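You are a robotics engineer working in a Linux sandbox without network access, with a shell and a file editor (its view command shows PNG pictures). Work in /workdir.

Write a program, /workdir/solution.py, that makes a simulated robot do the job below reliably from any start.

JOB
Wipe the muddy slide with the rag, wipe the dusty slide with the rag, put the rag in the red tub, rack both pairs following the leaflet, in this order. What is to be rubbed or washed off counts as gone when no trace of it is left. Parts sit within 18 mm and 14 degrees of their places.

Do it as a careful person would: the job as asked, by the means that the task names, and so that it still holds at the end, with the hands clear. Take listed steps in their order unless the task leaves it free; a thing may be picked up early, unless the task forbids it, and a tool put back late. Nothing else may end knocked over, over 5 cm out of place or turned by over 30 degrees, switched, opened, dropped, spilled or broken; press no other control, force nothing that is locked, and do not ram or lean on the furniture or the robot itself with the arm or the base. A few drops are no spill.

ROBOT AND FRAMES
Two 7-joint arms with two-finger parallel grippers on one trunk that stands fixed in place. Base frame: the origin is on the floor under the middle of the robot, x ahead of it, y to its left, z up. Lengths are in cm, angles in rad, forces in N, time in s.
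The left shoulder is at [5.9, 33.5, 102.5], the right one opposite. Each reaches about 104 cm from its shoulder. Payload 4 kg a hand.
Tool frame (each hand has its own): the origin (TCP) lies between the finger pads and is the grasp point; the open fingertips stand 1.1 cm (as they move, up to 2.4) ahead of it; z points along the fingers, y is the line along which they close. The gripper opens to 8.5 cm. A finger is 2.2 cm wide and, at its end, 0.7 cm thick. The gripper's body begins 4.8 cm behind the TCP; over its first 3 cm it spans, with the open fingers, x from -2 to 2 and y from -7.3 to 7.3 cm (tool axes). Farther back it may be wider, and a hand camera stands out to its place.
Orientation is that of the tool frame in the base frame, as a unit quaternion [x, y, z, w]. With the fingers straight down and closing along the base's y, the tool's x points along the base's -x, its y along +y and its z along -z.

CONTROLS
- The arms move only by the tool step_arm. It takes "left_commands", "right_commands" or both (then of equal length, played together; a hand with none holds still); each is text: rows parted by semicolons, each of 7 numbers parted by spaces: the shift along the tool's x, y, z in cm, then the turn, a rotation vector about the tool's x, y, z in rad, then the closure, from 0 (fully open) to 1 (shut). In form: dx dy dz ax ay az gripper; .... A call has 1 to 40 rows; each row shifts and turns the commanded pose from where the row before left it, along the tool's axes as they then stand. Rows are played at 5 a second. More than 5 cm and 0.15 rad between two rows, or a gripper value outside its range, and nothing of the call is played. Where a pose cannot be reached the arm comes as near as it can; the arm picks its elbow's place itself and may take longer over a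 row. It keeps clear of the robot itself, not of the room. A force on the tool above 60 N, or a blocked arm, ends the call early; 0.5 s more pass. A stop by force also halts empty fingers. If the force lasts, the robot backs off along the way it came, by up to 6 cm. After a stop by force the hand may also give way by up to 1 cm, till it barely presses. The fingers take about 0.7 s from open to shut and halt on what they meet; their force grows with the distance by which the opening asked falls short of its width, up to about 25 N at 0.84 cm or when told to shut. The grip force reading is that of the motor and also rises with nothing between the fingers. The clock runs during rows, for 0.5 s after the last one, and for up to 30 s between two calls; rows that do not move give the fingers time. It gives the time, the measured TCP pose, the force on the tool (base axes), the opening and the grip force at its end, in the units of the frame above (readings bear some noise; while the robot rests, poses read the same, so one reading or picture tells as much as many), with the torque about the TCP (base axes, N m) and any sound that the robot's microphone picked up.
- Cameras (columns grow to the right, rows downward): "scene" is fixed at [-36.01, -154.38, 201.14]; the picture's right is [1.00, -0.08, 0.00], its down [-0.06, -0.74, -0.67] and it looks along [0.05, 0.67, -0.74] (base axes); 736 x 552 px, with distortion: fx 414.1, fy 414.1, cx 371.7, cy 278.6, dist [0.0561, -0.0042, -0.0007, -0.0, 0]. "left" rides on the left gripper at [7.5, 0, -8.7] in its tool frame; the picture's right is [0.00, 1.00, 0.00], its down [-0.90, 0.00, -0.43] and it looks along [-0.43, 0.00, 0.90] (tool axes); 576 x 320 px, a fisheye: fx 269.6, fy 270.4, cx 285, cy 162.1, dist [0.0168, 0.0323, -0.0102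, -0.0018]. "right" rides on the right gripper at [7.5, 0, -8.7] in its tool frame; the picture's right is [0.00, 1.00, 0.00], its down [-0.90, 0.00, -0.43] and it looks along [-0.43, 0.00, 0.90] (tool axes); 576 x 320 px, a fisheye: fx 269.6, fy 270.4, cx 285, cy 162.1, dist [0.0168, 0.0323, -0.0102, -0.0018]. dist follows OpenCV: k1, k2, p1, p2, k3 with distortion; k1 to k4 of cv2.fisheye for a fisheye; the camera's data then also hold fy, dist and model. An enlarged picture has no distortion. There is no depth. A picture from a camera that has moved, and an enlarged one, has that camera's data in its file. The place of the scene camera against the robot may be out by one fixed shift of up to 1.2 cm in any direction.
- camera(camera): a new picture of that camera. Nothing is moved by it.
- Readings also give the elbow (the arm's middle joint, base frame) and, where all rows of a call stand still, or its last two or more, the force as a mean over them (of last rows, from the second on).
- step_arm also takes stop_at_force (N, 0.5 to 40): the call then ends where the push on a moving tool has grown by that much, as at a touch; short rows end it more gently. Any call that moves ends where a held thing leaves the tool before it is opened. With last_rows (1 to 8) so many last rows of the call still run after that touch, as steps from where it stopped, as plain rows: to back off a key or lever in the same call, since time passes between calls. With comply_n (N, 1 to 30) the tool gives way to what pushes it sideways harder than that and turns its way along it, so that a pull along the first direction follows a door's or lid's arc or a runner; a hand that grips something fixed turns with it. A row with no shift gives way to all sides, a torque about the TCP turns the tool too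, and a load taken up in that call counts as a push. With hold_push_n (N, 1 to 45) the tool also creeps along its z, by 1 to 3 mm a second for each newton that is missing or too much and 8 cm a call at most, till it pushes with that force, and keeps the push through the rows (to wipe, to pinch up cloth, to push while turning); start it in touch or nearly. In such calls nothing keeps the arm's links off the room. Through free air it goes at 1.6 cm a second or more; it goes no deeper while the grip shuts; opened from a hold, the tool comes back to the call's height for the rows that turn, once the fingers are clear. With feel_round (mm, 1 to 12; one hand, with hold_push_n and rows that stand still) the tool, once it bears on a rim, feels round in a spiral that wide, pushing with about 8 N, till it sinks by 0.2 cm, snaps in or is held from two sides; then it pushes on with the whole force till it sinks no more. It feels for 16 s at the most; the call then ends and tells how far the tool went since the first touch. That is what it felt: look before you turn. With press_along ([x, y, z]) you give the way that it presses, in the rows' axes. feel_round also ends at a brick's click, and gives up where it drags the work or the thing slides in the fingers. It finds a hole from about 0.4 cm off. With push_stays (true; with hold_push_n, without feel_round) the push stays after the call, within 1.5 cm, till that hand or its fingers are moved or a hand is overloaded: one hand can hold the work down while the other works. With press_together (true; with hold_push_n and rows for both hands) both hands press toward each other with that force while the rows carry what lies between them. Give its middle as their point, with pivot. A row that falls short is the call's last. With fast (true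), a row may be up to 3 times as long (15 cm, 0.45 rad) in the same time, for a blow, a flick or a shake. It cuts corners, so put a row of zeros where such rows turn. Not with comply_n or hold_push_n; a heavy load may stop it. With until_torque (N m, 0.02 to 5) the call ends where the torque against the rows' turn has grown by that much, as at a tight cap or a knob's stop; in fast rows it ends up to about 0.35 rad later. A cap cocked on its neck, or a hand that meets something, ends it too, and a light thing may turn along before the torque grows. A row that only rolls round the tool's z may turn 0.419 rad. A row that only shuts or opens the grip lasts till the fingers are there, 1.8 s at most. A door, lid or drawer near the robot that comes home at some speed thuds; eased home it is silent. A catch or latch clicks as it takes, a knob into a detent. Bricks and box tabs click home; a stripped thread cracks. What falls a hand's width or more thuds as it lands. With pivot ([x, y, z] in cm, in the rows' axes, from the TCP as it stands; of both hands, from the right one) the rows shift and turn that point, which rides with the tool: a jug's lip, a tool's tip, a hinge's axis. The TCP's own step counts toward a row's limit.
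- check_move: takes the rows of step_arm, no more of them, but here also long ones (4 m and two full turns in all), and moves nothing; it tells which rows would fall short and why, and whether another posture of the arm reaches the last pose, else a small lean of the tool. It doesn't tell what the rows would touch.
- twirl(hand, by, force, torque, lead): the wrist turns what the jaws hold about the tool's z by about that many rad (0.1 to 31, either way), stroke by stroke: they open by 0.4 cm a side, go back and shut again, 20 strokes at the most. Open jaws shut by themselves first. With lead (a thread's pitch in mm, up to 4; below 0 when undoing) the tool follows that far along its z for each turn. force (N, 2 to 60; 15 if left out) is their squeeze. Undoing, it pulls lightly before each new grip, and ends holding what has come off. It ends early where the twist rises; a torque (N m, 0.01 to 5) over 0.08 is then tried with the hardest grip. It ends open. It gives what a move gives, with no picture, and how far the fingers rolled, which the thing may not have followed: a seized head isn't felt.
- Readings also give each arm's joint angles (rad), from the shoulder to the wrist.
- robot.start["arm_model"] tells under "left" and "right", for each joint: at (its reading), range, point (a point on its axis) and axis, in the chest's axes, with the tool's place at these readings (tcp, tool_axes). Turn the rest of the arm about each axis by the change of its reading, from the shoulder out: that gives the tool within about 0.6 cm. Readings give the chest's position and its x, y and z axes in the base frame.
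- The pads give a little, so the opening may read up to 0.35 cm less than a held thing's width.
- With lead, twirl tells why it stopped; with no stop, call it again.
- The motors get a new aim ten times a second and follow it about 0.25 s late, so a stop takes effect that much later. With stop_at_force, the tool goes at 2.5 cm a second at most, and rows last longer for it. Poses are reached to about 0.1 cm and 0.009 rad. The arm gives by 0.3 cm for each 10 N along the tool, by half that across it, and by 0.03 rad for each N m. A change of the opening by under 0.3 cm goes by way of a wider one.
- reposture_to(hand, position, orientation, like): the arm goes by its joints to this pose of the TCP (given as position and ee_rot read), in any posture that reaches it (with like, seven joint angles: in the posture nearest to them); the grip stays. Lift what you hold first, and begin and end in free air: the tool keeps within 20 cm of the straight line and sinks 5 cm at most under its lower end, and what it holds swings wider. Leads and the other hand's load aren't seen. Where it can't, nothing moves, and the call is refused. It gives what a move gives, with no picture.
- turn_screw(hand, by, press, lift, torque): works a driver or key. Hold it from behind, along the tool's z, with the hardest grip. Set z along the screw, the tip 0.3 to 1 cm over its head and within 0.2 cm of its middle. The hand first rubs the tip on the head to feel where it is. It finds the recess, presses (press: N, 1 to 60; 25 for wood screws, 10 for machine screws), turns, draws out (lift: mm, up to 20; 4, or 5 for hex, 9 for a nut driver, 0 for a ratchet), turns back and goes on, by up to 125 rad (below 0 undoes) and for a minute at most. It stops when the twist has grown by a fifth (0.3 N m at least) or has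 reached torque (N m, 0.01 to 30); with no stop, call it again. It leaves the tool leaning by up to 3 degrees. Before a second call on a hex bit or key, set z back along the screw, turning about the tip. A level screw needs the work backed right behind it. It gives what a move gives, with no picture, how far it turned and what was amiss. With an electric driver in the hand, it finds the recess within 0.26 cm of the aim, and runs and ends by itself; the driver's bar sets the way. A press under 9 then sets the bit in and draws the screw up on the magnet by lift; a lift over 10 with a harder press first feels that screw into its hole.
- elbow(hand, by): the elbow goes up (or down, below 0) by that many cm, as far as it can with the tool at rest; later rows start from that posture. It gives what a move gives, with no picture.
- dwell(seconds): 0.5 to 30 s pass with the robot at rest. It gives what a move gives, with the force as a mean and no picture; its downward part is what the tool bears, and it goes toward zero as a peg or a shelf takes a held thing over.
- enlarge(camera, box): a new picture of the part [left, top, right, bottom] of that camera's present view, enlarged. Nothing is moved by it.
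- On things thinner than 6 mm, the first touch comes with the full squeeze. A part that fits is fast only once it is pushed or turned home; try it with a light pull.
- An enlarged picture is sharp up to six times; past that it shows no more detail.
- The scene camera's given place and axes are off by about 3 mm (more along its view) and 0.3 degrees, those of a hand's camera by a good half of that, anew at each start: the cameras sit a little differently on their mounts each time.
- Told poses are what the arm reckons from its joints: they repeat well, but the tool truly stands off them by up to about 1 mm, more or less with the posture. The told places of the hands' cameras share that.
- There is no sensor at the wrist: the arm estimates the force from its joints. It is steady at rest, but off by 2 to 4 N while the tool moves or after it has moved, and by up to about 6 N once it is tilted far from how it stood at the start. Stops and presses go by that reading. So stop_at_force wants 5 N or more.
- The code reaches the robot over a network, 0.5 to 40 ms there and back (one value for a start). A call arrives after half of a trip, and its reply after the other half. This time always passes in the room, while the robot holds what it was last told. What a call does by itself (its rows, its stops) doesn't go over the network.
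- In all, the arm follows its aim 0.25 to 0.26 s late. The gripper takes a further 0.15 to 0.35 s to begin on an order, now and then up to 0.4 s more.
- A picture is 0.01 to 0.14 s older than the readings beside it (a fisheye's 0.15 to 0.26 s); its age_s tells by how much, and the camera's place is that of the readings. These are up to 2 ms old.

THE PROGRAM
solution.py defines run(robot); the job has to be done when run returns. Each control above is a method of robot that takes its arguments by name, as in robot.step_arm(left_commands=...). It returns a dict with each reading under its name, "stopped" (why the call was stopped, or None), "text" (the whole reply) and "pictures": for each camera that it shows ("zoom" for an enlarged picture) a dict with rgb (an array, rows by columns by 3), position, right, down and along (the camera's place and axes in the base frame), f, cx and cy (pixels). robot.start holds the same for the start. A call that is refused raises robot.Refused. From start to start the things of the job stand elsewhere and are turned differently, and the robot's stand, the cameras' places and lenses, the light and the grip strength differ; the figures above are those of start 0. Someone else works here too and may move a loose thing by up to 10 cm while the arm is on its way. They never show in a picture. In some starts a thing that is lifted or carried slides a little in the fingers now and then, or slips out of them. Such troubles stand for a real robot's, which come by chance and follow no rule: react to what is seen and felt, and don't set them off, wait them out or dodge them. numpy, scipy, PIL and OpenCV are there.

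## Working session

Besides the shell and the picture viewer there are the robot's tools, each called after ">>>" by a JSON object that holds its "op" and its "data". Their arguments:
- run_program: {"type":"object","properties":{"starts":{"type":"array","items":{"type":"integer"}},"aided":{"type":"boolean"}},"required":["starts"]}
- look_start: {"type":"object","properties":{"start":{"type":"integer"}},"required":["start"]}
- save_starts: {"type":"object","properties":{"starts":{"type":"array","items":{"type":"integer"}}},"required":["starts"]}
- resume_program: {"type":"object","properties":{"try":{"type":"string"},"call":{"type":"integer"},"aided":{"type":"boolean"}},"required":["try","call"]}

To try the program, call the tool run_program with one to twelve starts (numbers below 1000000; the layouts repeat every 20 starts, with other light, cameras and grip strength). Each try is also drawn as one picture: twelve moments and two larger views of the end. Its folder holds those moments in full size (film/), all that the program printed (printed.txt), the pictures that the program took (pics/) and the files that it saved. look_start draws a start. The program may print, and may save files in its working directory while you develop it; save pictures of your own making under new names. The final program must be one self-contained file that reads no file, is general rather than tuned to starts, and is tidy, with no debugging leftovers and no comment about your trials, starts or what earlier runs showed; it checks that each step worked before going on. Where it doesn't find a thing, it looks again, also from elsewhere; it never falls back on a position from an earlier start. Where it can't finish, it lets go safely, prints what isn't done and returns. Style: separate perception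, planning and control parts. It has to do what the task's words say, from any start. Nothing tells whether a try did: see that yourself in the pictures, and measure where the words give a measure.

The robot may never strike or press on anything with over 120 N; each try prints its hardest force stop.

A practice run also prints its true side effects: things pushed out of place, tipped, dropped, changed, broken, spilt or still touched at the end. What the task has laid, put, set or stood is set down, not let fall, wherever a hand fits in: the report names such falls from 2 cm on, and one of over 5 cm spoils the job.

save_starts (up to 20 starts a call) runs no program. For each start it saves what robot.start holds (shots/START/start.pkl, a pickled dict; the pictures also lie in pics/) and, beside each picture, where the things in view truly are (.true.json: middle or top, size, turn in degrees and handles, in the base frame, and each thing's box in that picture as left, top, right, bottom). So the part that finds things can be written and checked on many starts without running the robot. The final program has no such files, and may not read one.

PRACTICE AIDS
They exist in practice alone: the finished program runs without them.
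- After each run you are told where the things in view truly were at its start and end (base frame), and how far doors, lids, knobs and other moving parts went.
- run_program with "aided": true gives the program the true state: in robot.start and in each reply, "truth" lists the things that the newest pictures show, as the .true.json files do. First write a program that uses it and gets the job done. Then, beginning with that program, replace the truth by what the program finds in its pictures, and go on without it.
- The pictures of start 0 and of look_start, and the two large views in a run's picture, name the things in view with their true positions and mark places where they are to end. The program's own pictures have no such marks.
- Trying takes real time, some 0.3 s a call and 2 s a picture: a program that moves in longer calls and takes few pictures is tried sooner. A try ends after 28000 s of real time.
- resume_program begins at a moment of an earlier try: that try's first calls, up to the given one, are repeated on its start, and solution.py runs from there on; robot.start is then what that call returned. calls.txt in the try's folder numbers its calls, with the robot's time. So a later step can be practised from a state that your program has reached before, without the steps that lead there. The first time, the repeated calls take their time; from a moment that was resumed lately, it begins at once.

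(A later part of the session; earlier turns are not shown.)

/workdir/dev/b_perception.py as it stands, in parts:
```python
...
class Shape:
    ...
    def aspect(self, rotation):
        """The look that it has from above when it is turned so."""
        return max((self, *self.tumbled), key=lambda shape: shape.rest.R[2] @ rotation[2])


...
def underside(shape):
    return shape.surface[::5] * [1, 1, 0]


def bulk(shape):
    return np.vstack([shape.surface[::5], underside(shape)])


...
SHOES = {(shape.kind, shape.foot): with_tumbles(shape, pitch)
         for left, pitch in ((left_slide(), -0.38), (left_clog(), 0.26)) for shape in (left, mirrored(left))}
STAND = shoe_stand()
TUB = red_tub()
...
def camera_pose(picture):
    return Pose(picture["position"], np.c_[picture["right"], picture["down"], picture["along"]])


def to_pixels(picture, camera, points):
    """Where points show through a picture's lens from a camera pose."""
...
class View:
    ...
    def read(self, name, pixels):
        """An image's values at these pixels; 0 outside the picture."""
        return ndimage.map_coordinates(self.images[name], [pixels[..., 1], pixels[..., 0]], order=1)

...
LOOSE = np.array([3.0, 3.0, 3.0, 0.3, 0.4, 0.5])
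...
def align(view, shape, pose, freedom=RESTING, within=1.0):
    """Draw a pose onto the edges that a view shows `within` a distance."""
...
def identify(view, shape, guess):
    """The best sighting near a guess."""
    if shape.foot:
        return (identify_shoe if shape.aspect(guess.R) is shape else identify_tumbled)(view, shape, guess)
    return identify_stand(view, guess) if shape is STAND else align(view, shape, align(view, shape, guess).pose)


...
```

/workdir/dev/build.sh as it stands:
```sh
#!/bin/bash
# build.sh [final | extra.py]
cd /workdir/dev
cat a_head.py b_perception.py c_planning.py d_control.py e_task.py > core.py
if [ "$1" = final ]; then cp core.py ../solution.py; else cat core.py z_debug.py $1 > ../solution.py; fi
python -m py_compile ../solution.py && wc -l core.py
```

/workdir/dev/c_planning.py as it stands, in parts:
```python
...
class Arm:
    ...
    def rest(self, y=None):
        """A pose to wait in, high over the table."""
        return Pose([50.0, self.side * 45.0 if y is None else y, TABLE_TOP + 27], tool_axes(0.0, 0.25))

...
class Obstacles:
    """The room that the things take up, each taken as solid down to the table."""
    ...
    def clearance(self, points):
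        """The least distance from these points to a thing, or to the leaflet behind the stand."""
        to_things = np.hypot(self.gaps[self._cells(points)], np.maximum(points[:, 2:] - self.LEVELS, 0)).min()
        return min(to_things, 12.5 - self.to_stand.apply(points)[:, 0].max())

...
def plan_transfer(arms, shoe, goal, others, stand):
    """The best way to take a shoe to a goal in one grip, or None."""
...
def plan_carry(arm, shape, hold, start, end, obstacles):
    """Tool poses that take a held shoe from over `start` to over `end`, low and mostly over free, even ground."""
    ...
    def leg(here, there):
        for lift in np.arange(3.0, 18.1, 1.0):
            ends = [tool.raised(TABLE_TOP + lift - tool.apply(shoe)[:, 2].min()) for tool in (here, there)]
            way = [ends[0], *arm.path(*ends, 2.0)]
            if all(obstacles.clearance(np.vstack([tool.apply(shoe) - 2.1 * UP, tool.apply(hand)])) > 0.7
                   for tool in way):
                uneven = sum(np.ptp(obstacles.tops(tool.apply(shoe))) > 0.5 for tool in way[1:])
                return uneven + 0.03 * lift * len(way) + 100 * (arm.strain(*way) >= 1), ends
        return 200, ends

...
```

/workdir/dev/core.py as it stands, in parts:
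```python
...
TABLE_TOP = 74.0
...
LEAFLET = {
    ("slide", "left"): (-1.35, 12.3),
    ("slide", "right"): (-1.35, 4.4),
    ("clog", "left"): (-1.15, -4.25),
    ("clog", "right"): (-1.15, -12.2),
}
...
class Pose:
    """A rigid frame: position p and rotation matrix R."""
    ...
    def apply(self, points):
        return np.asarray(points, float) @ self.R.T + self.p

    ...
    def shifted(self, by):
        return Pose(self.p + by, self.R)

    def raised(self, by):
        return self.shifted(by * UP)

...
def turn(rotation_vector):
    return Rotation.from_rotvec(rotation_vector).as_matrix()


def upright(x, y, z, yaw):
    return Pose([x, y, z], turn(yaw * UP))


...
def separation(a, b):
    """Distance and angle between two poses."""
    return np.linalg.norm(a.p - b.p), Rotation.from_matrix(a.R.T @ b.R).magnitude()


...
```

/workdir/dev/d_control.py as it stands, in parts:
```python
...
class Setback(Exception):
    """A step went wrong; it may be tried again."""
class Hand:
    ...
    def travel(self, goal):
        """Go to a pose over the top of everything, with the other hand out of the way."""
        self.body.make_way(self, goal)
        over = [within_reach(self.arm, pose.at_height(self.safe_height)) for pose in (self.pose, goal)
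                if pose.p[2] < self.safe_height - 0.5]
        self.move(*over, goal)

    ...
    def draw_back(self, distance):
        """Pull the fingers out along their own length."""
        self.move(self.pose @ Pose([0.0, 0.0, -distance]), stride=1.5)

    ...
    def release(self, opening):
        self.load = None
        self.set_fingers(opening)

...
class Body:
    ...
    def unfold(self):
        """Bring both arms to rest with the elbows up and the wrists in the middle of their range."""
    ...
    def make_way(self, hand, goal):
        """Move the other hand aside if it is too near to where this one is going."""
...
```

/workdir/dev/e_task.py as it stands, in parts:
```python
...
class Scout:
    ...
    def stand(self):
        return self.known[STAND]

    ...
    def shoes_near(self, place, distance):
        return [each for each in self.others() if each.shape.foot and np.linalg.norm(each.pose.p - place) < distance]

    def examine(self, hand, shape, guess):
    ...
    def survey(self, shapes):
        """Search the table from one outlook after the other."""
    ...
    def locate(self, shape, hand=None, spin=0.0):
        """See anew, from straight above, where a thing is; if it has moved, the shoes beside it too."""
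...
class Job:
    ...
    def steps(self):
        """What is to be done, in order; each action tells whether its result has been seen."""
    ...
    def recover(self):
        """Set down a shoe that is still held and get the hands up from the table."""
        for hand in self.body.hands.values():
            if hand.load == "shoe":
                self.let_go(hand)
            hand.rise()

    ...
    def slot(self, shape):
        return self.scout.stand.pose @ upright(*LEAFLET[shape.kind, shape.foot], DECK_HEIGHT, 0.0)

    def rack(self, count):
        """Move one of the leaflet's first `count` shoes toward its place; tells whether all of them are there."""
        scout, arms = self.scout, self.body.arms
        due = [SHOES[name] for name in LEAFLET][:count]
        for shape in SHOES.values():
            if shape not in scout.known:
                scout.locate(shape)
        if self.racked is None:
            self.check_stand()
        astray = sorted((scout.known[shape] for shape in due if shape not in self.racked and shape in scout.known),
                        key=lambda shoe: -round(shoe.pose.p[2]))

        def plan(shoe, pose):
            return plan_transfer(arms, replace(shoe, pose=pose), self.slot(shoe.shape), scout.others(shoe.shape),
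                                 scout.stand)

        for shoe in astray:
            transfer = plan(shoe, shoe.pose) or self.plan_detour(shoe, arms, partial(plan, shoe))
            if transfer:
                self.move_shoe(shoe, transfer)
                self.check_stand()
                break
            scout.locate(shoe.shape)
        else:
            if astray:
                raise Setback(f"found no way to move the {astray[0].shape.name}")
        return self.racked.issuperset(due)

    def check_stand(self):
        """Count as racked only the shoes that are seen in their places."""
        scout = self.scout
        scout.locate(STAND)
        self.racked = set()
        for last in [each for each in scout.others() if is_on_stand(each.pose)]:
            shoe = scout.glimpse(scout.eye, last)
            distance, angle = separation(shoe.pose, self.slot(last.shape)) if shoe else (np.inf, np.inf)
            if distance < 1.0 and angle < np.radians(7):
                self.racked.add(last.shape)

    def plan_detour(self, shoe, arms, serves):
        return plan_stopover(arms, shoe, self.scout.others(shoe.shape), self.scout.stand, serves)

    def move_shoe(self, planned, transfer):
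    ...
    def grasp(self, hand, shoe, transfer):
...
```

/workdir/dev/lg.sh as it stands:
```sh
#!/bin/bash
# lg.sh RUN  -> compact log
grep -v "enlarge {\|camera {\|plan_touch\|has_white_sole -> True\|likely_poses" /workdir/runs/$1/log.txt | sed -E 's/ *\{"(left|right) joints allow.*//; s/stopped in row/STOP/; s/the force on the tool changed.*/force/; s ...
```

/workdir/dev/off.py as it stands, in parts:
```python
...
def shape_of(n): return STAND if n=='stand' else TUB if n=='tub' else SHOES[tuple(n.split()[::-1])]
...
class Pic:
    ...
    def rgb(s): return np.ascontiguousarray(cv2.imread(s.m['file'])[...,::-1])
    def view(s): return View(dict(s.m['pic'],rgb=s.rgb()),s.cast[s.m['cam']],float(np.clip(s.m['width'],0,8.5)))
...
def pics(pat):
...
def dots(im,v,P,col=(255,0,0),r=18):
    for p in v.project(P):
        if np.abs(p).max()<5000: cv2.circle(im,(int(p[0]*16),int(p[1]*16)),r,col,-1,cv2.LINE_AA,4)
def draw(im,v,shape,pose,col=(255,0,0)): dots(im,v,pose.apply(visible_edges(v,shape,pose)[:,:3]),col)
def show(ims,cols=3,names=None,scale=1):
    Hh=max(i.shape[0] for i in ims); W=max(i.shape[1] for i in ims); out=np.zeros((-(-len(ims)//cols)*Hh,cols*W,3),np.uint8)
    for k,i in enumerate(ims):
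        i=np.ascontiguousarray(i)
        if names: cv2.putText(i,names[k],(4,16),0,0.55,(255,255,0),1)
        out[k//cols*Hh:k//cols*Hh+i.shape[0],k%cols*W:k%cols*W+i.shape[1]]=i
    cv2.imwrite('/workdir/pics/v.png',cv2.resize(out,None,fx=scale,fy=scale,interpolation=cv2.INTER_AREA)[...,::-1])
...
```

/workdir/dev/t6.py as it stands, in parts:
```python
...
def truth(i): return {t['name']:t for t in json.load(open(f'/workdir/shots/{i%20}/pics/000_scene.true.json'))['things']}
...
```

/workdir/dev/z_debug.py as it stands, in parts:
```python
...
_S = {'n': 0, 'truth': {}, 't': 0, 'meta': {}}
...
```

```bash
cd /workdir/dev && python - <<'EOF'
s=open('c_planning.py').read()
s=s.replace(''' > 0.7
                   for tool in way):''',''' > 0.7
                   and tool.apply(shoe)[:, 2].min() > TABLE_TOP + 2.5 for tool in way):''')
open('c_planning.py','w').write(s)
s=open('e_task.py').read()
a=s.index('    def rack('); b=s.index('    def check_stand(')
s=s[:a]+'''    def rack(self, count):
        """Move one shoe toward racking the leaflet's first `count`; tells whether all of them are in place."""
        scout = self.scout
        due = [SHOES[name] for name in LEAFLET][:count]
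        for shape in SHOES.values():
            if shape not in scout.known:
                scout.locate(shape)
        if self.racked is None:
            self.check_stand()
        astray = [scout.known[shape] for shape in due if shape not in self.racked and shape in scout.known]
        if astray:
            move = next((move for move in self.moves(astray) if move[1]), None)
            if move is None:
                for shoe in astray:
                    scout.locate(shoe.shape)
                raise Setback(f"found no way to move the {astray[0].shape.name}")
            self.move_shoe(*move)
            self.check_stand()
        return self.racked.issuperset(due)

    def moves(self, shoes):
        """Shoes with a transfer for each, or None: to its place, to a stopover, or out of another one's way."""
        scout, arms = self.scout, self.body.arms

        def plan(shoe, pose):
            goal, others = self.slot(shoe.shape), scout.others(shoe.shape)
            return plan_transfer(arms, replace(shoe, pose=pose), goal, others, scout.stand)

        def is_apart(shoe, pose):
            return np.linalg.norm(pose.p - shoe.pose.p) > 15

        for shoe in sorted(shoes, key=lambda shoe: (shoe.shape is not scout.fallen, -round(shoe.pose.p[2]))):
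            yield shoe, plan(shoe, shoe.pose) or self.plan_detour(shoe, arms, partial(plan, shoe))
        for shoe in shoes:
            for neighbour in scout.shoes_near(shoe.pose.p, 14.0)[1:]:
                yield neighbour, self.plan_detour(neighbour, arms, partial(is_apart, shoe))

'''+s[b:]
s=s.replace('''        return [each for each in self.others() if each.shape.foot and np.linalg.norm(each.pose.p - place) < distance]
''','''        """The shoes within a distance of a place, the nearest first."""
        gaps = {each: np.linalg.norm(each.pose.p - place) for each in self.others() if each.shape.foot}
        return sorted((each for each in gaps if gaps[each] < distance), key=gaps.get)
''')
open('e_task.py','w').write(s)
EOF
cat > x_tumble.py <<'EOF'

# ---- test hook: tumble each shoe before racking it
def DEV(job):
    sc = job.scout; steps = job.steps(); rng = np.random.default_rng()
    def ready(): job.body.unfold(); sc.survey([STAND, TUB, *SHOES.values()]); return True
    def tumble(sh):
        shoe = sc.known[sh]; ob = Obstacles(sc.others(sh), sc.stand)
        spots = sorted([sc.stand.pose.apply([-22, y, 0.0]) for y in np.arange(-30.0, 31.0, 3.0)], key=lambda p: np.linalg.norm(p - shoe.pose.p))
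        sg = rng.choice([-1, 1]); high = rng.choice([1.5, 1.5, 6]); ang = 1.25 if high < 3 else 1.55
        for spot, r in itertools.product(spots, (sg, -sg)):
            pose = upright(*spot, 0); tip = Pose(np.zeros(3), turn([r * ang, 0, 0])); tip = tip.raised(high - tip.apply(bulk(sh))[:, 2].min())
            t = ob.clearance(pose.apply(underside(sh))) > 5 and plan_transfer(job.body.arms, shoe, pose @ tip, sc.others(sh), sc.stand)
            if t and t.cost < 3 and t.width > 5 and abs(t.hold.R[1, 1]) > .9: break
        else:
            print('no tumble', sh.name); return True
        hand = job.body.hands[t.arm.name]; again = sc.locate(sh, hand)
        if separation(again.pose, shoe.pose)[0] > 1.2: return False
        job.body.make_way(hand, t.goal @ t.hold); job.grasp(hand, again, t); del sc.known[sh]; sc.fallen = sh
        try:
            hand.move(hand.pose.raised(2), *plan_carry(hand.arm, sh, t.hold, hand.pose, t.goal @ t.hold, ob), t.goal @ t.hold)
            if high > 3: hand.move(Pose(hand.pose.p, turn([r * .35, 0, 0]) @ hand.pose.R))
            hand.release(hand.opening + 1); hand.draw_back(6)
        except Setback as e: print('tumble:', e)
        job.recover(); hand.travel(hand.arm.rest()); job.body.robot.step_arm(left_commands='0 0 0 0 0 0 0'); print('TUMBLED', sh.name, _S['truth'][sh.name]['tilt'])
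        return True
    Job.ATTEMPTS = 5
    job.steps = lambda: [('find', ready)] + [x for s, kf in zip(steps[4:8], LEAFLET) for x in (('tumble', partial(tumble, SHOES[kf])), s)]
EOF
./build.sh x_tumble.py
```

```text
1636 core.py
```

>>> {"op": "run_program", "data": {"starts": [2,7,9,3], "aided": true}}

```text
start 2: the program ran to its end; ended at 338 s after 181 calls; force stops 0; side effects: none; picture: runs/013_start2/film.png
truly, at the start (base frame, cm): rag middle [50.2, -18.6, 74.6], its own corners [[39.7, -9.5, 74.1], [40.0, -27.3, 74.1], [60.9, -23.2, 74.1], [60.1, -13.1, 74.1]], 74% lying open; muddy slide middle [49.3, 6.0, 76.8], turned 3.0 degrees; dusty slide middle [47.2, 26.0, 76.8], turned -2.0 degrees; tub top [71.5, -22.0, 74.4], turned -90.0 degrees; left small clog middle [48.8, 15.9, 76.6], turned -179.0 degrees; right small clog middle [51.0, -2.6, 76.6], turned -180.0 degrees; bamboo slat middle [50.7, -34.9, 74.4], turned -90.0 degrees
truly, at the end (base frame, cm): rag middle [50.0, -18.4, 74.3], its own corners [[39.0, -8.6, 74.1], [40.2, -27.9, 74.1], [61.0, -23.3, 74.1], [59.4, -10.0, 74.1]], 87% lying open; muddy slide middle [69.7, 21.2, 81.4], turned 0.0 degrees; dusty slide middle [69.8, 13.1, 81.4], turned 0.0 degrees; tub top [71.5, -22.0, 74.4], turned -90.0 degrees; left small clog middle [69.8, 4.4, 81.2], turned 0.0 degrees; right small clog middle [69.8, -3.7, 81.2], turned 1.0 degrees; bamboo post middle [67.0, -43.2, 82.9], turned -90.0 degrees; bamboo post middle [67.0, -48.8, 82.9], turned -90.0 degrees; bamboo post middle [67.0, -37.6, 82.9], turned -90.0 degrees; bamboo slat middle [51.8, -44.1, 74.4], turned -93.0 degrees; bamboo slat middle [50.7, -40.2, 74.4], turned -90.0 degrees; bamboo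 post middle [67.0, -54.4, 82.9], turned -90.0 degrees; bamboo slat middle [51.2, -51.5, 74.4], turned -94.0 degrees; bamboo slat middle [50.7, -34.9, 74.4], turned -90.0 degrees; bamboo slat middle [51.0, -56.1, 74.4], turned -90.0 degrees; heel cushion middle [62.0, 41.3, 74.4], turned 90.0 degrees
tumble: the right hand did not get where it should (stopped in row 4 (right hand): the arm was blocked (forearm on something outside); the commanded pose is now the measured one)
TUMBLED left slide 1
tumble: the left hand did not get where it should (stopped in row 4 (left hand): the arm was blocked (forearm on something outside); the commanded pose is now the measured one)
TUMBLED right slide 0
TUMBLED left clog 0
TUMBLED right clog 2
The job is done.
t 337.8 calls 181

start 7: the program ran to its end; ended at 341 s after 191 calls; force stops 0; side effects: none; picture: runs/013_start7/film.png
truly, at the start (base frame, cm): rag middle [55.2, -18.6, 74.6], its own corners [[44.7, -9.5, 74.1], [45.0, -27.3, 74.1], [65.9, -23.2, 74.1], [65.1, -13.1, 74.1]], 74% lying open; muddy slide middle [55.1, 5.6, 76.8], turned 4.0 degrees; dusty slide middle [55.9, 26.5, 76.8], turned -2.0 degrees; tub top [76.5, -22.0, 74.4], turned -90.0 degrees; left small clog middle [53.9, 14.8, 76.6], turned -178.0 degrees; right small clog middle [53.5, -5.4, 76.6], turned -180.0 degrees; heel cushion middle [67.0, 41.3, 74.4], turned 90.0 degrees; bamboo slat middle [55.6, -34.9, 74.4], turned -90.0 degrees; ball cushion middle [74.5, 41.3, 74.4], turned 90.0 degrees
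truly, at the end (base frame, cm): rag middle [56.7, -19.0, 74.3], its own corners [[45.0, -9.8, 74.1], [47.7, -29.1, 74.1], [67.9, -23.9, 74.1], [64.9, -12.3, 74.1]], 88% lying open; muddy slide middle [74.6, 21.1, 81.4], turned 0.0 degrees; dusty slide middle [74.7, 12.8, 81.4], turned 0.0 degrees; tub top [76.5, -22.0, 74.4], turned -90.0 degrees; left small clog middle [74.9, 4.5, 81.2], turned -1.0 degrees; right small clog middle [74.8, -3.6, 81.2], turned 0.0 degrees; bamboo slat middle [56.6, -43.5, 74.4], turned -96.0 degrees; bamboo slat middle [55.7, -40.2, 74.4], turned -90.0 degrees; bamboo slat middle [56.4, -50.9, 74.4], turned -90.0 degrees; bamboo slat middle [55.6, -34.9, 74.4], turned -90.0 degrees; bamboo post middle [72.0, -43.2, 82.9], turned -90.0 degrees; bamboo post middle [72.0, -48.8, 82.9], turned -90.0 degrees; bamboo slat middle [56.0, -56.1, 74.4], turned -90.0 degrees; bamboo post middle [72.0, -37.6, 82.9], turned -90.0 degrees; bamboo post middle [72.0, -54.4, 82.9], turned -90.0 degrees; heel cushion middle [67.0, 41.3, 74.4], turned 90.0 degrees
tumble: the left hand did not get where it should (None)
TUMBLED left slide 0
TUMBLED right slide 0
While trying to tumble: the left clog has moved
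tumble: the right hand did not get where it should (stopped in row 3 (right hand): the arm was blocked (forearm on something outside); the commanded pose is now the measured one)
TUMBLED left clog 0
TUMBLED right clog 1
The job is done.
t 341.3 calls 191

start 9: the program ran to its end; ended at 409 s after 257 calls; force stops 0; side effects: none; picture: runs/013_start9/film.png
truly, at the start (base frame, cm): rag middle [55.2, -8.6, 74.6], its own corners [[44.7, 0.5, 74.1], [45.0, -17.3, 74.1], [65.9, -13.2, 74.1], [65.1, -3.1, 74.1]], 74% lying open; muddy slide middle [53.6, 15.5, 76.8], turned 0.0 degrees; dusty slide middle [55.8, 36.0, 76.8], turned -5.0 degrees; tub top [76.5, -12.0, 74.4], turned -90.0 degrees; left small clog middle [51.6, 24.6, 76.6], turned -177.0 degrees; right small clog middle [54.3, 6.5, 76.6], turned 178.0 degrees; heel cushion middle [67.0, 51.3, 74.4], turned 90.0 degrees
truly, at the end (base frame, cm): rag middle [51.1, -7.1, 74.1], its own corners [[40.5, -3.2, 69.5], [45.3, -20.0, 74.1], [64.5, -10.6, 74.2], [55.1, 6.2, 74.1]], 98% lying open; muddy slide middle [74.7, 30.8, 81.4], turned 0.0 degrees; dusty slide middle [74.7, 22.7, 81.4], turned 1.0 degrees; tub top [76.5, -12.0, 74.4], turned -90.0 degrees; left small clog middle [74.8, 14.1, 81.2], turned -2.0 degrees; right small clog middle [75.0, 6.1, 81.2], turned 1.0 degrees; bamboo slat middle [56.0, -46.1, 74.4], turned -90.0 degrees; bamboo slat middle [55.9, -40.8, 74.4], turned -90.0 degrees; bamboo slat middle [55.8, -35.5, 74.4], turned -90.0 degrees; bamboo post middle [72.0, -44.4, 82.9], turned -90.0 degrees; bamboo post middle [72.0, -38.8, 82.9], turned -90.0 degrees; bamboo slat middle [55.7, -30.2, 74.4], turned -90.0 degrees; bamboo post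 middle [72.0, -33.2, 82.9], turned -90.0 degrees; heel cushion middle [67.0, 51.3, 74.4], turned 90.0 degrees; top rail middle [49.7, -66.5, 75.5], turned -90.0 degrees; bamboo slat middle [55.6, -24.9, 74.4], turned -90.0 degrees
tumble: the left hand did not get where it should (None)
TUMBLED left slide 92
While trying to rack the left slide: the left slide has moved
tumble: the left hand did not get where it should (stopped in row 4 (left hand): the arm was blocked (forearm on something outside); the commanded pose is now the measured one)
TUMBLED right slide 0
TUMBLED left clog 0
TUMBLED right clog 0
The job is done.
t 408.9 calls 257

start 3: the program ran to its end; ended at 417 s after 225 calls; force stops 0; side effects: none; picture: runs/013_start3/film.png
truly, at the start (base frame, cm): rag middle [55.2, -23.6, 74.6], its own corners [[44.7, -14.5, 74.1], [45.0, -32.3, 74.1], [65.9, -28.2, 74.1], [65.1, -18.1, 74.1]], 74% lying open; muddy slide middle [55.7, 1.9, 76.8], turned -1.0 degrees; dusty slide middle [55.1, 21.9, 76.8], turned 0.0 degrees; tub top [76.5, -27.0, 74.4], turned -90.0 degrees; left small clog middle [52.1, 11.8, 76.6], turned -173.0 degrees; right small clog middle [52.6, -8.9, 76.6], turned -171.0 degrees
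truly, at the end (base frame, cm): rag middle [55.5, -23.8, 74.4], its own corners [[45.4, -13.1, 74.1], [44.9, -32.5, 74.1], [65.9, -29.2, 74.1], [65.6, -16.4, 74.1]], 85% lying open; muddy slide middle [74.9, 16.3, 81.4], turned -1.0 degrees; dusty slide middle [75.0, 7.6, 81.4], turned -1.0 degrees; tub top [76.5, -27.0, 74.4], turned -90.0 degrees; left small clog middle [75.0, -0.8, 81.2], turned -3.0 degrees; right small clog middle [74.6, -8.6, 81.2], turned -1.0 degrees; bamboo slat middle [55.7, -45.2, 74.4], turned -90.0 degrees; bamboo slat middle [55.6, -39.9, 74.4], turned -90.0 degrees; bamboo slat middle [55.8, -50.5, 74.4], turned -90.0 degrees; bamboo post middle [72.0, -42.6, 82.9], turned -90.0 degrees; bamboo post middle [72.0, -48.2, 82.9], turned -90.0 degrees; bamboo slat middle [55.9, -55.8, 74.4], turned -90.0 degrees; bamboo post middle [72.0, -53.8, 82.9], turned -90.0 degrees; bamboo slat middle [56.0, -61.1, 74.4], turned -90.0 degrees; bamboo post middle [72.0, -59.4, 82.9], turned -90.0 degrees; heel cushion middle [67.0, 36.3, 74.4], turned 90.0 degrees
tumble: the right hand did not get where it should (None)
TUMBLED left slide 1
tumble: the shoe slipped out of the left hand
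TUMBLED right slide 0
While trying to rack the right slide: the right slide has moved
While trying to rack the right slide: the right slide has moved
tumble: the shoe slipped out of the left hand
TUMBLED left clog 0
While trying to rack the left clog: the shoe slipped out of the left hand
TUMBLED right clog 2
The job is done.
t 417.1 calls 225
```

```bash
cd /workdir/dev && ./lg.sh 013_start9 | awk '/rack . 1/{f=1} f' | grep -v "travel/move" | head -64 | cut -c1-150; grep -c . /workdir/runs/012_start1/calls.txt; sed -n '129,133p' /workdir/runs/012_start1/calls.txt | cut -c1-80; cat > x_res.py <<'EOF'
def DEV(job):
    sc = job.scout; steps = job.steps(); sh = SHOES['clog', 'left']
    def ready(): job.body.unfold(); sc.survey([STAND, TUB, *(s for s in SHOES.values() if s is not sh)]); sc.fallen = sh; return True
    Job.ATTEMPTS = 5
    job.steps = lambda: [('find', ready), steps[6]]
EOF
./build.sh x_res.py
```

```text
 >> rack . 1
 >> survey . (left slide)
 identify -> [right slide (56.13,35.59,74.00 y-5.4 s0) m0.92 s1.00 c0.86 ERR [ 0.33 -0.41 -0. ] -0.4 tilt 0]
 identify -> [left slide (58.61,30.66,74.00 y74.4 s0) m0.28 s1.00 c0.44 ERR [ 3.21 28.46 -0.3 ] 111.4 tilt 92]
 identify -> [right slide (56.12,35.60,74.00 y-5.4 s0) m0.89 s0.88 c0.83 ERR [ 0.32 -0.4 -0. ] -0.4 tilt 0]
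 identify -> [left slide (55.63,2.46,74.00 y-39.7 s0) m0.44 s0.92 c0.31 ERR [ 0.23 0.26 -0.3 ] -2.7 tilt 92]
 identify -> [left slide (60.51,-5.00,77.10 y157.1 s90) m0.37 s0.44 c0.74 ERR [ 6.2 -4.62 -0. ] -165.9 tilt 92]
 identify -> [left slide (51.52,37.47,77.10 y-2.8 s90) m0.44 s1.00 c0.70 ERR [-4.01 32.47 -0. ] 34.2 tilt 92]
 identify -> [left slide (54.74,-2.50,77.10 y-43.8 s90) m0.57 s0.54 c0.37 ERR [ 1.27 -2.68 -0. ] -6.8 tilt 92]
 identify -> [left slide (56.58,33.16,77.10 y-6.4 s90) m0.46 s1.00 c0.87 ERR [ 1.5 33.75 -0. ] 30.6 tilt 92]
 identify -> [left slide (40.47,31.87,78.99 y-84.9 s22) m0.64 s0.50 c0.49 ERR [-14.84 28.63 -0.71] -47.9 tilt 92]
 identify -> [left slide (28.54,-10.22,78.99 y-66.4 s22) m0.47 s0.70 c0.66 ERR [-26.44 -13.37 -0.71] -29.4 tilt 92]
 identify -> [right slide (70.78,54.13,78.88 y-3.6 s9) m0.91 s0.48 c0.63 ERR [14.58 18.29 4.85] 1.4 tilt 0]
 has_white_sole -> False
 identify -> [right slide (55.97,35.79,74.00 y-5.5 s0) m0.95 s1.00 c0.97 ERR [ 0.17 -0.21 -0. ] -0.5 tilt 0]
 identify -> [right slide (60.58,-4.51,74.00 y-58.2 s0) m0.51 s0.44 c0.43 ERR [ 4.78 -40.51 -0. ] -53.2 tilt 0]
 identify -> [right slide (70.62,53.76,74.00 y141.3 s0) m0.26 s0.88 c0.38 ERR [14.82 17.76 0. ] 146.3 tilt 0]
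 identify -> [left slide (54.25,-6.68,77.10 y67.6 s90) m0.38 s0.48 c0.59 ERR [ 1.44 -9.95 -0. ] 104.6 tilt 92]
 identify -> [left slide (59.05,40.22,77.10 y-179.0 s90) m0.53 s1.00 c0.39 ERR [ 3.7 35.22 -0. ] -142.0 tilt 92]
 identify -> [left slide (74.25,58.10,77.10 y163.7 s90) m0.32 s0.57 c0.91 ERR [18.06 53.21 -0. ] -159.3 tilt 92]
 identify -> [left slide (57.56,40.14,77.10 y-1.8 s90) m0.44 s1.00 c0.61 ERR [ 2.07 35.14 -0. ] 35.2 tilt 92]
 identify -> [left slide (56.63,10.66,78.99 y162.5 s22) m0.78 s1.00 c0.51 ERR [ 0.24 8.77 -0.71] -160.5 tilt 92]
 survey -> None
 identify -> [left slide (56.39,10.42,78.99 y169.2 s22) m0.50 s1.00 c0.49 ERR [-0.03 8.41 -0.71] -153.8 tilt 92]
 identify -> [right slide (61.68,-4.36,74.00 y-47.4 s0) m0.37 s0.62 c0.41 ERR [ 5.88 -40.36 -0. ] -42.4 tilt 0]
 identify -> [right slide (54.43,0.44,74.00 y-28.9 s0) m0.41 s0.75 c0.34 ERR [ -1.37 -35.56 0. ] -23.9 tilt 0]
 identify -> [left slide (58.05,-5.56,74.00 y-88.2 s0) m0.40 s0.42 c0.38 ERR [ 2.65 -7.76 -0.3 ] -51.2 tilt 92]
 identify -> [left slide (55.48,2.15,74.00 y-40.6 s0) m0.44 s0.90 c0.42 ERR [ 0.08 -0.05 -0.3 ] -3.6 tilt 92]
 identify -> [left slide (56.11,-4.40,77.10 y134.7 s90) m0.60 s0.41 c0.46 ERR [ 2.7 -4.63 -0. ] 171.7 tilt 92]
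 identify -> [left slide (58.11,28.08,77.10 y116.8 s90) m0.22 s1.00 c0.54 ERR [ 5.21 27.14 -0. ] 153.8 tilt 92]
 identify -> [left slide (55.24,-3.43,77.10 y-44.9 s90) m0.55 s0.48 c0.31 ERR [ 1.82 -3.65 -0. ] -7.9 tilt 92]
 identify -> [left slide (61.65,-5.24,77.10 y141.9 s90) m0.38 s0.72 c0.50 ERR [ 7.98 -5.24 -0. ] 178.9 tilt 92]
 identify -> [left slide (52.27,23.53,78.99 y-165.8 s22) m0.56 s0.91 c0.51 ERR [-4.13 21.08 -0.71] -128.8 tilt 92]
 identify -> [left slide (52.29,23.52,78.99 y-166.0 s22) m0.56 s0.91 c0.50 ERR [-4.12 21.07 -0.71] -129.0 tilt 92]
 identify -> [left slide (56.53,9.78,78.99 y173.7 s22) m0.43 s1.00 c0.50 ERR [ 0.1 7.69 -0.71] -149.3 tilt 92]
 identify -> [left slide (56.57,-3.35,77.10 y137.4 s90) m0.75 s0.48 c0.42 ERR [ 3.06 -3.49 -0. ] 174.4 tilt 92]
 identify -> [left slide (54.75,-1.27,77.10 y-39.4 s90) m0.69 s0.56 c0.61 ERR [ 1.13 -1.31 -0. ] -2.4 tilt 92]
 identify -> [right clog (56.26,8.05,74.00 y-165.9 s0) m0.39 s1.00 c0.26 ERR [ 0.26 -2.25 -0.05] 22.1 tilt 0]
 identify -> [right clog (56.16,9.98,74.00 y171.9 s0) m0.92 s1.00 c0.87 ERR [ 0.16 -0.32 -0.05] -0.1 tilt 0]
 >> check_stand .
 identify -> [stand (76.25,18.26,74.00 y-0.1 s0) m0.85 s0.98 c0.99 ERR [ 0.25 -0.24 -0. ] -0.1 tilt 0]
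 identify -> [left slide (54.09,-0.71,77.10 y-43.4 s90) m0.55 s0.30 c0.22 ERR [ 0.62 -0.87 -0. ] -6.4 tilt 92]
 identify -> [left slide (65.88,-5.21,77.10 y-155.1 s90) m0.44 s0.48 c0.67 ERR [ 9.3 -4.87 -0. ] -118.1 tilt 92]
 identify -> [left slide (56.41,-0.50,77.10 y-68.2 s90) m0.26 s0.33 c0.37 ERR [ 3.61 -1.66 -0. ] -31.2 tilt 92]
 identify -> [left slide (40.36,2.40,78.99 y15.8 s22) m0.42 s1.00 c0.58 ERR [-14.04 0.48 -0.71] 52.8 tilt 92]
 identify -> [left slide (55.74,10.87,78.99 y4.7 s22) m0.52 s1.00 c0.70 ERR [ 1.37 8.76 -0.71] 41.7 tilt 92]
 check_stand -> None
 plan_transfer -> None
 >> plan_detour . [left slide (54.75,-1.27,77.10 y-39.4 s90) m0.69 s0.56 c0.61 ERR [ 1.13 -1.31 -0. ] -2.4 tilt 92] (left, right) .
 plan_transfer -> transfer right (1.51,-0.89,2.75 y10.0 s90) w5.50 o7.7 c-2.21
 plan_detour -> transfer right (1.51,-0.89,2.75 y10.0 s90) w5.50 o7.7 c-2.21
81 t125 make_way/move l 8 (49.95,36.29,100.93 y0.2 s14) F [0.0, -0.5, 0.5] w 8.53 0.0 
 identify -> [left slide (53.94,0.03,77.10 y-36.6 s90) m0.70 s0.83 c0.97 ERR [ 0.2 0.08 -0. ] 0.4 tilt 92]
 identify -> [right clog (56.15,10.44,74.00 y172.2 s0) m0.94 s1.00 c0.89 ERR [ 0.15 0.14 -0.05] 0.2 tilt 0]
 >> rack . 1
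 plan_transfer -> None
 >> plan_detour . [left slide (53.94,0.03,77.10 y-36.6 s90) m0.70 s0.83 c0.97 ERR [ 0.2 0.08 -0. ] 0.4 tilt 92] (left, right) .
 plan_transfer -> transfer right (1.51,-0.89,2.75 y10.0 s90) w5.50 o7.7 c-2.20
 plan_detour -> transfer right (1.51,-0.89,2.75 y10.0 s90) w5.50 o7.7 c-2.20
 identify -> [left slide (53.71,-0.09,77.10 y-38.4 s90) m0.69 s0.73 c1.00 ERR [ 0.05 -0.09 -0. ] -1.4 tilt 92]
 plan_carry -> ((56.61,1.13,82.08 y-38.4 s10), (53.22,-1.66,82.71 y7.7 s52))
88 t135 grasp/lower r 8 (56.62,1.10,82.47 y-38.2 s10) F [0.7, -0.7, 0.9] w 7.72 0.0 
 lower -> -0.02
 align -> [left slide (53.56,0.15,77.10 y-37.3 s90) m0.65 s0.78 c0.56 ERR [-0.14 0.18 -0. ] -0.3 tilt 92]
573
129 209.1 s camera
130 212.0 s step_arm
131 213.3 s step_arm
132 215.6 s step_arm
133 215.6 s camera
1636 core.py
```

>>> {"op": "resume_program", "data": {"try": "012_start1", "call": 131, "aided": true}}

```text
start 1: the program ran to its end; ended at 316 s after 77 calls; force stops 0; side effects: none; picture: runs/014_start1/film.png
truly, at the start (base frame, cm): rag middle [55.2, -28.6, 74.6], its own corners [[44.7, -19.5, 74.1], [45.0, -37.3, 74.1], [65.9, -33.2, 74.1], [65.1, -23.1, 74.1]], 74% lying open; muddy slide middle [52.0, -3.3, 76.8], turned 3.0 degrees; dusty slide middle [54.8, 16.8, 76.8], turned -1.0 degrees; tub top [76.5, -32.0, 74.4], turned -90.0 degrees; left small clog middle [55.8, 7.1, 76.6], turned 177.0 degrees; right small clog middle [55.5, -14.4, 76.6], turned 180.0 degrees; bamboo slat middle [55.7, -44.9, 74.4], turned -90.0 degrees; bamboo post middle [72.0, -47.6, 82.9], turned -90.0 degrees; bamboo slat middle [55.7, -50.2, 74.4], turned -90.0 degrees; red tub middle [76.5, -32.0, 76.0], turned -90.0 degrees; bamboo post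 middle [72.0, -53.2, 82.9], turned -90.0 degrees; bamboo slat middle [55.8, -55.5, 74.4], turned -90.0 degrees; heel cushion middle [67.0, 31.3, 74.4], turned 90.0 degrees
truly, at the end (base frame, cm): rag middle [55.2, -28.6, 74.6], its own corners [[44.7, -19.5, 74.1], [45.0, -37.3, 74.1], [65.9, -33.2, 74.1], [65.1, -23.1, 74.1]], 74% lying open; muddy slide middle [74.8, 11.3, 81.4], turned -1.0 degrees; dusty slide middle [74.8, 3.1, 81.4], turned 0.0 degrees; tub top [76.5, -32.0, 74.4], turned -90.0 degrees; left small clog middle [74.9, -5.9, 81.2], turned -2.0 degrees; right small clog middle [55.5, -14.5, 76.6], turned 180.0 degrees; bamboo slat middle [55.7, -44.9, 74.4], turned -90.0 degrees; bamboo slat middle [55.7, -50.2, 74.4], turned -90.0 degrees; bamboo post middle [72.0, -47.6, 82.9], turned -90.0 degrees; bamboo slat middle [55.8, -55.5, 74.4], turned -90.0 degrees; bamboo post middle [72.0, -53.2, 82.9], turned -90.0 degrees; bamboo slat middle [55.9, -60.8, 74.4], turned -90.0 degrees; bamboo post middle [72.0, -58.8, 82.9], turned -90.0 degrees; heel cushion middle [67.0, 31.3, 74.4], turned 90.0 degrees; bamboo slat middle [56.0, -66.1, 74.4], turned -90.0 degrees; right sandal sole middle [72.5, 48.2, 75.4], turned 0.0 degrees
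The job is done.
t 315.5 calls 77
```

>>> {"op": "resume_program", "data": {"try": "012_start4", "call": 124, "aided": true}}

```text
start 4: the program ran to its end; ended at 374 s after 107 calls; force stops 0; side effects: none; picture: runs/015_start4/film.png
truly, at the start (base frame, cm): rag middle [45.2, -23.6, 74.6], its own corners [[34.7, -14.5, 74.1], [35.0, -32.3, 74.1], [55.9, -28.2, 74.1], [55.1, -18.1, 74.1]], 74% lying open; muddy slide middle [42.7, 1.6, 76.8], turned 2.0 degrees; dusty slide middle [42.0, 21.6, 76.8], turned -1.0 degrees; tub top [66.5, -27.0, 74.4], turned -90.0 degrees; left small clog middle [42.7, 12.3, 76.6], turned 178.0 degrees; right small clog middle [44.1, -8.6, 76.6], turned -175.0 degrees; red tub middle [66.5, -27.0, 76.0], turned -90.0 degrees; bamboo sandal stand middle [66.0, 3.5, 79.0], turned -90.0 degrees; bamboo slat middle [45.6, -39.9, 74.4], turned -90.0 degrees; bamboo post middle [62.0, -42.6, 82.9], turned -90.0 degrees; heel cushion middle [57.0, 36.3, 74.4], turned 90.0 degrees
truly, at the end (base frame, cm): rag middle [45.2, -23.6, 74.6], its own corners [[34.7, -14.5, 74.1], [35.0, -32.3, 74.1], [55.9, -28.2, 74.1], [55.1, -18.1, 74.1]], 74% lying open; muddy slide middle [64.5, 16.0, 81.4], turned -2.0 degrees; dusty slide middle [64.7, 7.8, 81.4], turned 3.0 degrees; tub top [66.5, -27.0, 74.4], turned -90.0 degrees; left small clog middle [64.7, -0.5, 81.2], turned -1.0 degrees; right small clog middle [44.2, -9.0, 76.6], turned -173.0 degrees; bamboo post middle [62.0, -42.6, 82.9], turned -90.0 degrees; bamboo post middle [62.0, -48.2, 82.9], turned -90.0 degrees; bamboo post middle [62.0, -53.8, 82.9], turned -90.0 degrees; bamboo post middle [62.0, -59.4, 82.9], turned -90.0 degrees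; bamboo slat middle [45.7, -45.2, 74.4], turned -90.0 degrees; bamboo slat middle [45.6, -39.9, 74.4], turned -90.0 degrees; bamboo slat middle [45.8, -50.5, 74.4], turned -90.0 degrees; heel cushion middle [57.0, 36.3, 74.4], turned 90.0 degrees; bamboo slat middle [45.9, -55.8, 74.4], turned -90.0 degrees; post holder middle [62.0, -51.0, 75.2], turned -90.0 degrees
The job is done.
t 373.6 calls 107
```

```bash
cd /workdir/dev && for r in 014_start1 015_start4; do ./lg.sh $r | awk '/rack . 3/{f=1} f' | grep "left clog\|move_shoe/\|grasp/set" | grep -v ">>" | cut -c1-125 | awk 'NR<=44' | grep -v "m0.[1-4]"; echo; done; python - <<'EOF'
from off import *
ims=[];names=[]
for r,n in (('013_start9','left slide'),('014_start1','left clog'),('015_start4','left clog')):
    P=[p for p in pics(r) if 'dist' not in p.m['pic'] and p.m['cam']!='scene' and p.truth[n]['tilt']>60 and np.linalg.norm(to_pixels(p.m['pic'],camera_pose(p.m['pic']),np.array(p.truth[n]['centre']))-288)<45]
    P.sort(key=lambda p:np.linalg.norm(np.array(p.m['pic']['position'])-p.truth[n]['centre']))
    p=P[0]; v=p.view(); sh=shape_of(n); t=p.truth[n]; a=sh.tumbled[0]; g=upright(*t['centre'][:2],74,np.radians(t['yaw']))@a.rest.shifted([0,2.6,0])
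    s=identify(v,sh,g); im=p.rgb(); draw(im,v,sh,s.pose); dots(im,v,s.pose.apply(sh.aspect(s.pose.R).patches),(0,255,0)); ims.append(im); names.append(f'{p.name} {s.match:.2f} {align(v,sh,s.pose,LOOSE).match:.2f}')
show(ims,3,names,.8)
EOF
```

```text
 identify -> [left clog (56.51,-1.49,77.20 y-11.7 s90) m0.83 s1.00 c0.95 ERR [ 0.03 0.11 -0. ] 0.3 tilt 91]
 identify -> [left clog (56.54,-1.63,77.20 y-11.6 s90) m0.79 s1.00 c0.99 ERR [ 0.05 -0.04 -0. ] 0.4 tilt 91]
 identify -> [left clog (56.52,-1.49,77.20 y-11.8 s90) m0.77 s1.00 c0.91 ERR [ 0.04 0.11 -0. ] 0.2 tilt 91]
 identify -> [left clog (56.76,-1.91,77.20 y-11.6 s90) m0.74 s1.00 c0.92 ERR [ 0.27 -0.31 -0. ] 0.4 tilt 91]
 align -> [left clog (56.49,-1.83,77.20 y-10.7 s90) m0.80 s1.00 c0.52 ERR [-0.04 -0.22 -0. ] 1.3 tilt 91]
 TRUTH left clog [57.0, 0.7, 77.2] -12.0 90 
38 t263 grasp/set_fingers r 4 (58.70,0.35,78.14 y-11.5 s5) F [-2.1, 0.7, 1.1] w 5.08 22.5 
 TRUTH left clog [53.8, 0.5, 82.0] -1.0 39 
40 t267 move_shoe/move r 15 (55.52,-0.24,82.55 y3.6 s51) F [0.3, 4.8, -1.4] w 5.08 22.9 
42 t268 move_shoe/move r 2 (55.52,-0.20,82.55 y4.1 s51) F [0.7, 4.6, -1.5] w 5.08 22.8 
 TRUTH left clog [53.8, 0.7, 78.0] -1.0 39 
43 t272 move_shoe/lower r 16 (55.58,-0.02,78.55 y3.5 s52) F [-0.4, 4.3, 2.9] w 5.08 22.9 STOP 16 (right hand): force
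 TRUTH left clog [53.8, 0.2, 77.9] -1.0 33 
 TRUTH left clog [53.9, -2.7, 76.6] -5.0 0 
 identify -> [left clog (54.04,-2.85,74.00 y-5.0 s0) m0.97 s1.00 c0.90 ERR [ 0.14 -0.15 -0.05] -0.0 tilt 0]
 identify -> [left clog (54.14,-2.83,74.00 y-4.7 s0) m0.95 s1.00 c0.92 ERR [ 0.24 -0.13 -0.05] 0.3 tilt 0]
 identify -> [left clog (54.06,-2.79,74.00 y-4.7 s0) m0.95 s1.00 c0.92 ERR [ 0.16 -0.09 -0.05] 0.3 tilt 0]
 align -> [left clog (54.01,-2.77,74.00 y-4.8 s0) m0.93 s1.00 c0.89 ERR [ 0.11 -0.07 -0.05] 0.2 tilt 0]
63 t298 grasp/set_fingers r 4 (50.57,-2.27,76.97 y-4.6 s15) F [-0.6, -0.9, -0.6] w 5.76 22.8 
 TRUTH left clog [73.3, -6.1, 84.4] -2.0 2 
65 t301 move_shoe/move r 14 (69.66,-5.69,84.79 y-0.3 s15) F [-1.3, 1.5, -2.6] w 5.72 21.4 
 TRUTH left clog [74.8, -5.8, 84.3] -1.0 2 
67 t302 move_shoe/move r 2 (71.24,-5.46,84.70 y0.7 s15) F [-2.3, 0.9, -0.7] w 5.72 21.6 
 TRUTH left clog [74.9, -5.9, 81.2] -1.0 1 
68 t305 move_shoe/lower r 14 (71.28,-5.53,81.47 y0.1 s16) F [-2.5, 0.4, 1.2] w 5.72 21.5 STOP 13 (right hand): force
 identify -> [left clog (75.01,-6.03,78.60 y-1.9 s0) m0.96 s1.00 c0.87 ERR [ 0.11 -0.13 -0.05] 0.1 tilt 0]

 identify -> [left clog (78.57,-16.31,77.20 y89.7 s90) m0.60 s1.00 c0.47 ERR [ 34.92 -27.03 0.6 ] 103.7 tilt 165]
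 identify -> [left clog (78.57,-15.69,77.20 y89.7 s90) m0.54 s1.00 c0.41 ERR [ 34.92 -26.41 0.6 ] 103.7 tilt 165]
 identify -> [left clog (78.57,-16.30,77.20 y89.6 s90) m0.59 s1.00 c0.47 ERR [ 34.92 -27.02 0.6 ] 103.6 tilt 165]
 identify -> [left clog (78.58,-16.33,77.20 y89.6 s90) m0.59 s1.00 c0.46 ERR [ 34.93 -27.05 0.6 ] 103.6 tilt 165]
 identify -> [left clog (46.76,10.55,79.31 y-13.6 s15) m0.85 s1.00 c0.97 ERR [-0.08 0.01 0.25] 0.4 tilt 165]
 identify -> [left clog (46.70,10.59,79.31 y-13.6 s15) m0.78 s1.00 c0.93 ERR [-0.14 0.04 0.25] 0.4 tilt 165]
 identify -> [left clog (46.78,10.60,79.31 y-13.6 s15) m0.86 s1.00 c0.97 ERR [-0.06 0.06 0.25] 0.4 tilt 165]
 identify -> [left clog (46.75,10.59,79.31 y-13.5 s15) m0.80 s1.00 c0.94 ERR [-0.09 0.04 0.25] 0.5 tilt 165]
 align -> [left clog (46.20,10.73,79.31 y-13.9 s15) m0.63 s0.78 c0.54 ERR [-0.63 0.19 0.25] 0.1 tilt 165]
42 t270 grasp/set_fingers l 4 (43.63,11.04,79.66 y-13.3 s20) F [-0.4, -3.0, 1.2] w 5.8 24.2 
 TRUTH left clog [42.2, 10.3, 79.9] 0.0 118 
44 t274 move_shoe/move l 17 (38.87,12.23,81.26 y-4.7 s63) F [0.5, -1.5, 1.0] w 5.8 23.5 
 TRUTH left clog [44.1, 10.2, 79.9] 1.0 118 
46 t275 move_shoe/move l 2 (40.81,12.09,81.22 y-4.4 s63) F [0.6, -1.3, -1.0] w 5.8 23.8 
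 TRUTH left clog [44.1, 10.2, 77.0] 1.0 118 
47 t278 move_shoe/lower l 14 (40.82,12.14,78.33 y-4.4 s63) F [0.0, -1.2, 2.2] w 5.8 23.7 STOP 11 (left hand): force
 TRUTH left clog [44.1, 10.5, 77.0] 0.0 115 
 TRUTH left clog [43.8, 12.4, 77.0] -7.0 91 
 identify -> [left clog (44.06,15.19,77.20 y-7.2 s90) m0.70 s1.00 c0.93 ERR [-0.06 0.26 0.2 ] -0.2 tilt 91]
 identify -> [left clog (44.11,15.26,77.20 y-7.7 s90) m0.77 s1.00 c1.00 ERR [-0.03 0.33 0.2 ] -0.7 tilt 91]
 identify -> [left clog (44.13,15.27,77.20 y-7.6 s90) m0.75 s1.00 c1.00 ERR [-0.01 0.34 0.2 ] -0.6 tilt 91]
 align -> [left clog (44.13,15.19,77.20 y-7.4 s90) m0.65 s1.00 c0.56 ERR [0. 0.26 0.2 ] -0.4 tilt 91]
 TRUTH left clog [43.9, 12.8, 77.0] -7.0 91 
69 t313 grasp/set_fingers l 4 (45.28,12.57,78.13 y-7.5 s5) F [-1.5, -0.1, 0.8] w 5.12 23.6 
 TRUTH left clog [43.9, 11.0, 80.9] 2.0 39 
71 t317 move_shoe/move l 14 (45.38,11.92,81.60 y-4.2 s52) F [0.5, -1.7, 1.8] w 5.12 24.3 
73 t318 move_shoe/move l 2 (45.38,11.92,81.58 y-4.2 s51) F [-0.9, -1.5, 0.7] w 5.12 24.1 
 TRUTH left clog [44.0, 10.8, 77.9] 3.0 39 
74 t321 move_shoe/lower l 14 (45.40,11.73,78.66 y-3.5 s51) F [-1.0, 0.1, 1.9] w 5.12 23.6 STOP 12 (left hand): force
 TRUTH left clog [44.0, 11.2, 77.8] 3.0 35 
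 TRUTH left clog [43.9, 14.3, 76.6] 8.0 0 
 identify -> [left clog (43.81,14.43,74.00 y8.3 s0) m0.94 s1.00 c0.85 ERR [-0.09 0.13 -0.05] 0.3 tilt 0]
 identify -> [left clog (43.85,14.37,74.00 y8.4 s0) m0.94 s1.00 c0.91 ERR [-0.05 0.07 -0.05] 0.4 tilt 0]
 identify -> [left clog (44.01,14.20,74.00 y8.7 s0) m0.94 s1.00 c0.92 ERR [ 0.11 -0.1 -0.05] 0.7 tilt 0]
 align -> [left clog (44.21,14.23,74.00 y8.4 s0) m0.79 s0.94 c0.90 ERR [ 0.31 -0.07 -0.05] 0.4 tilt 0]
93 t354 grasp/set_fingers r 4 (40.71,13.94,76.72 y8.8 s5) F [0.1, 0.4, 0.2] w 5.72 23.8 
 TRUTH left clog [62.6, -0.6, 84.5] -1.0 0 
95 t358 move_shoe/move r 19 (59.34,-0.39,84.68 y-0.4 s5) F [-0.5, 1.4, -0.3] w 5.72 23.5 
 TRUTH left clog [64.7, -0.5, 84.5] -1.0 0 
97 t360 move_shoe/move r 2 (61.47,-0.28,84.70 y-0.5 s5) F [-1.9, 0.5, -2.0] w 5.72 23.9 
 TRUTH left clog [64.7, -0.5, 81.2] -1.0 0 
```

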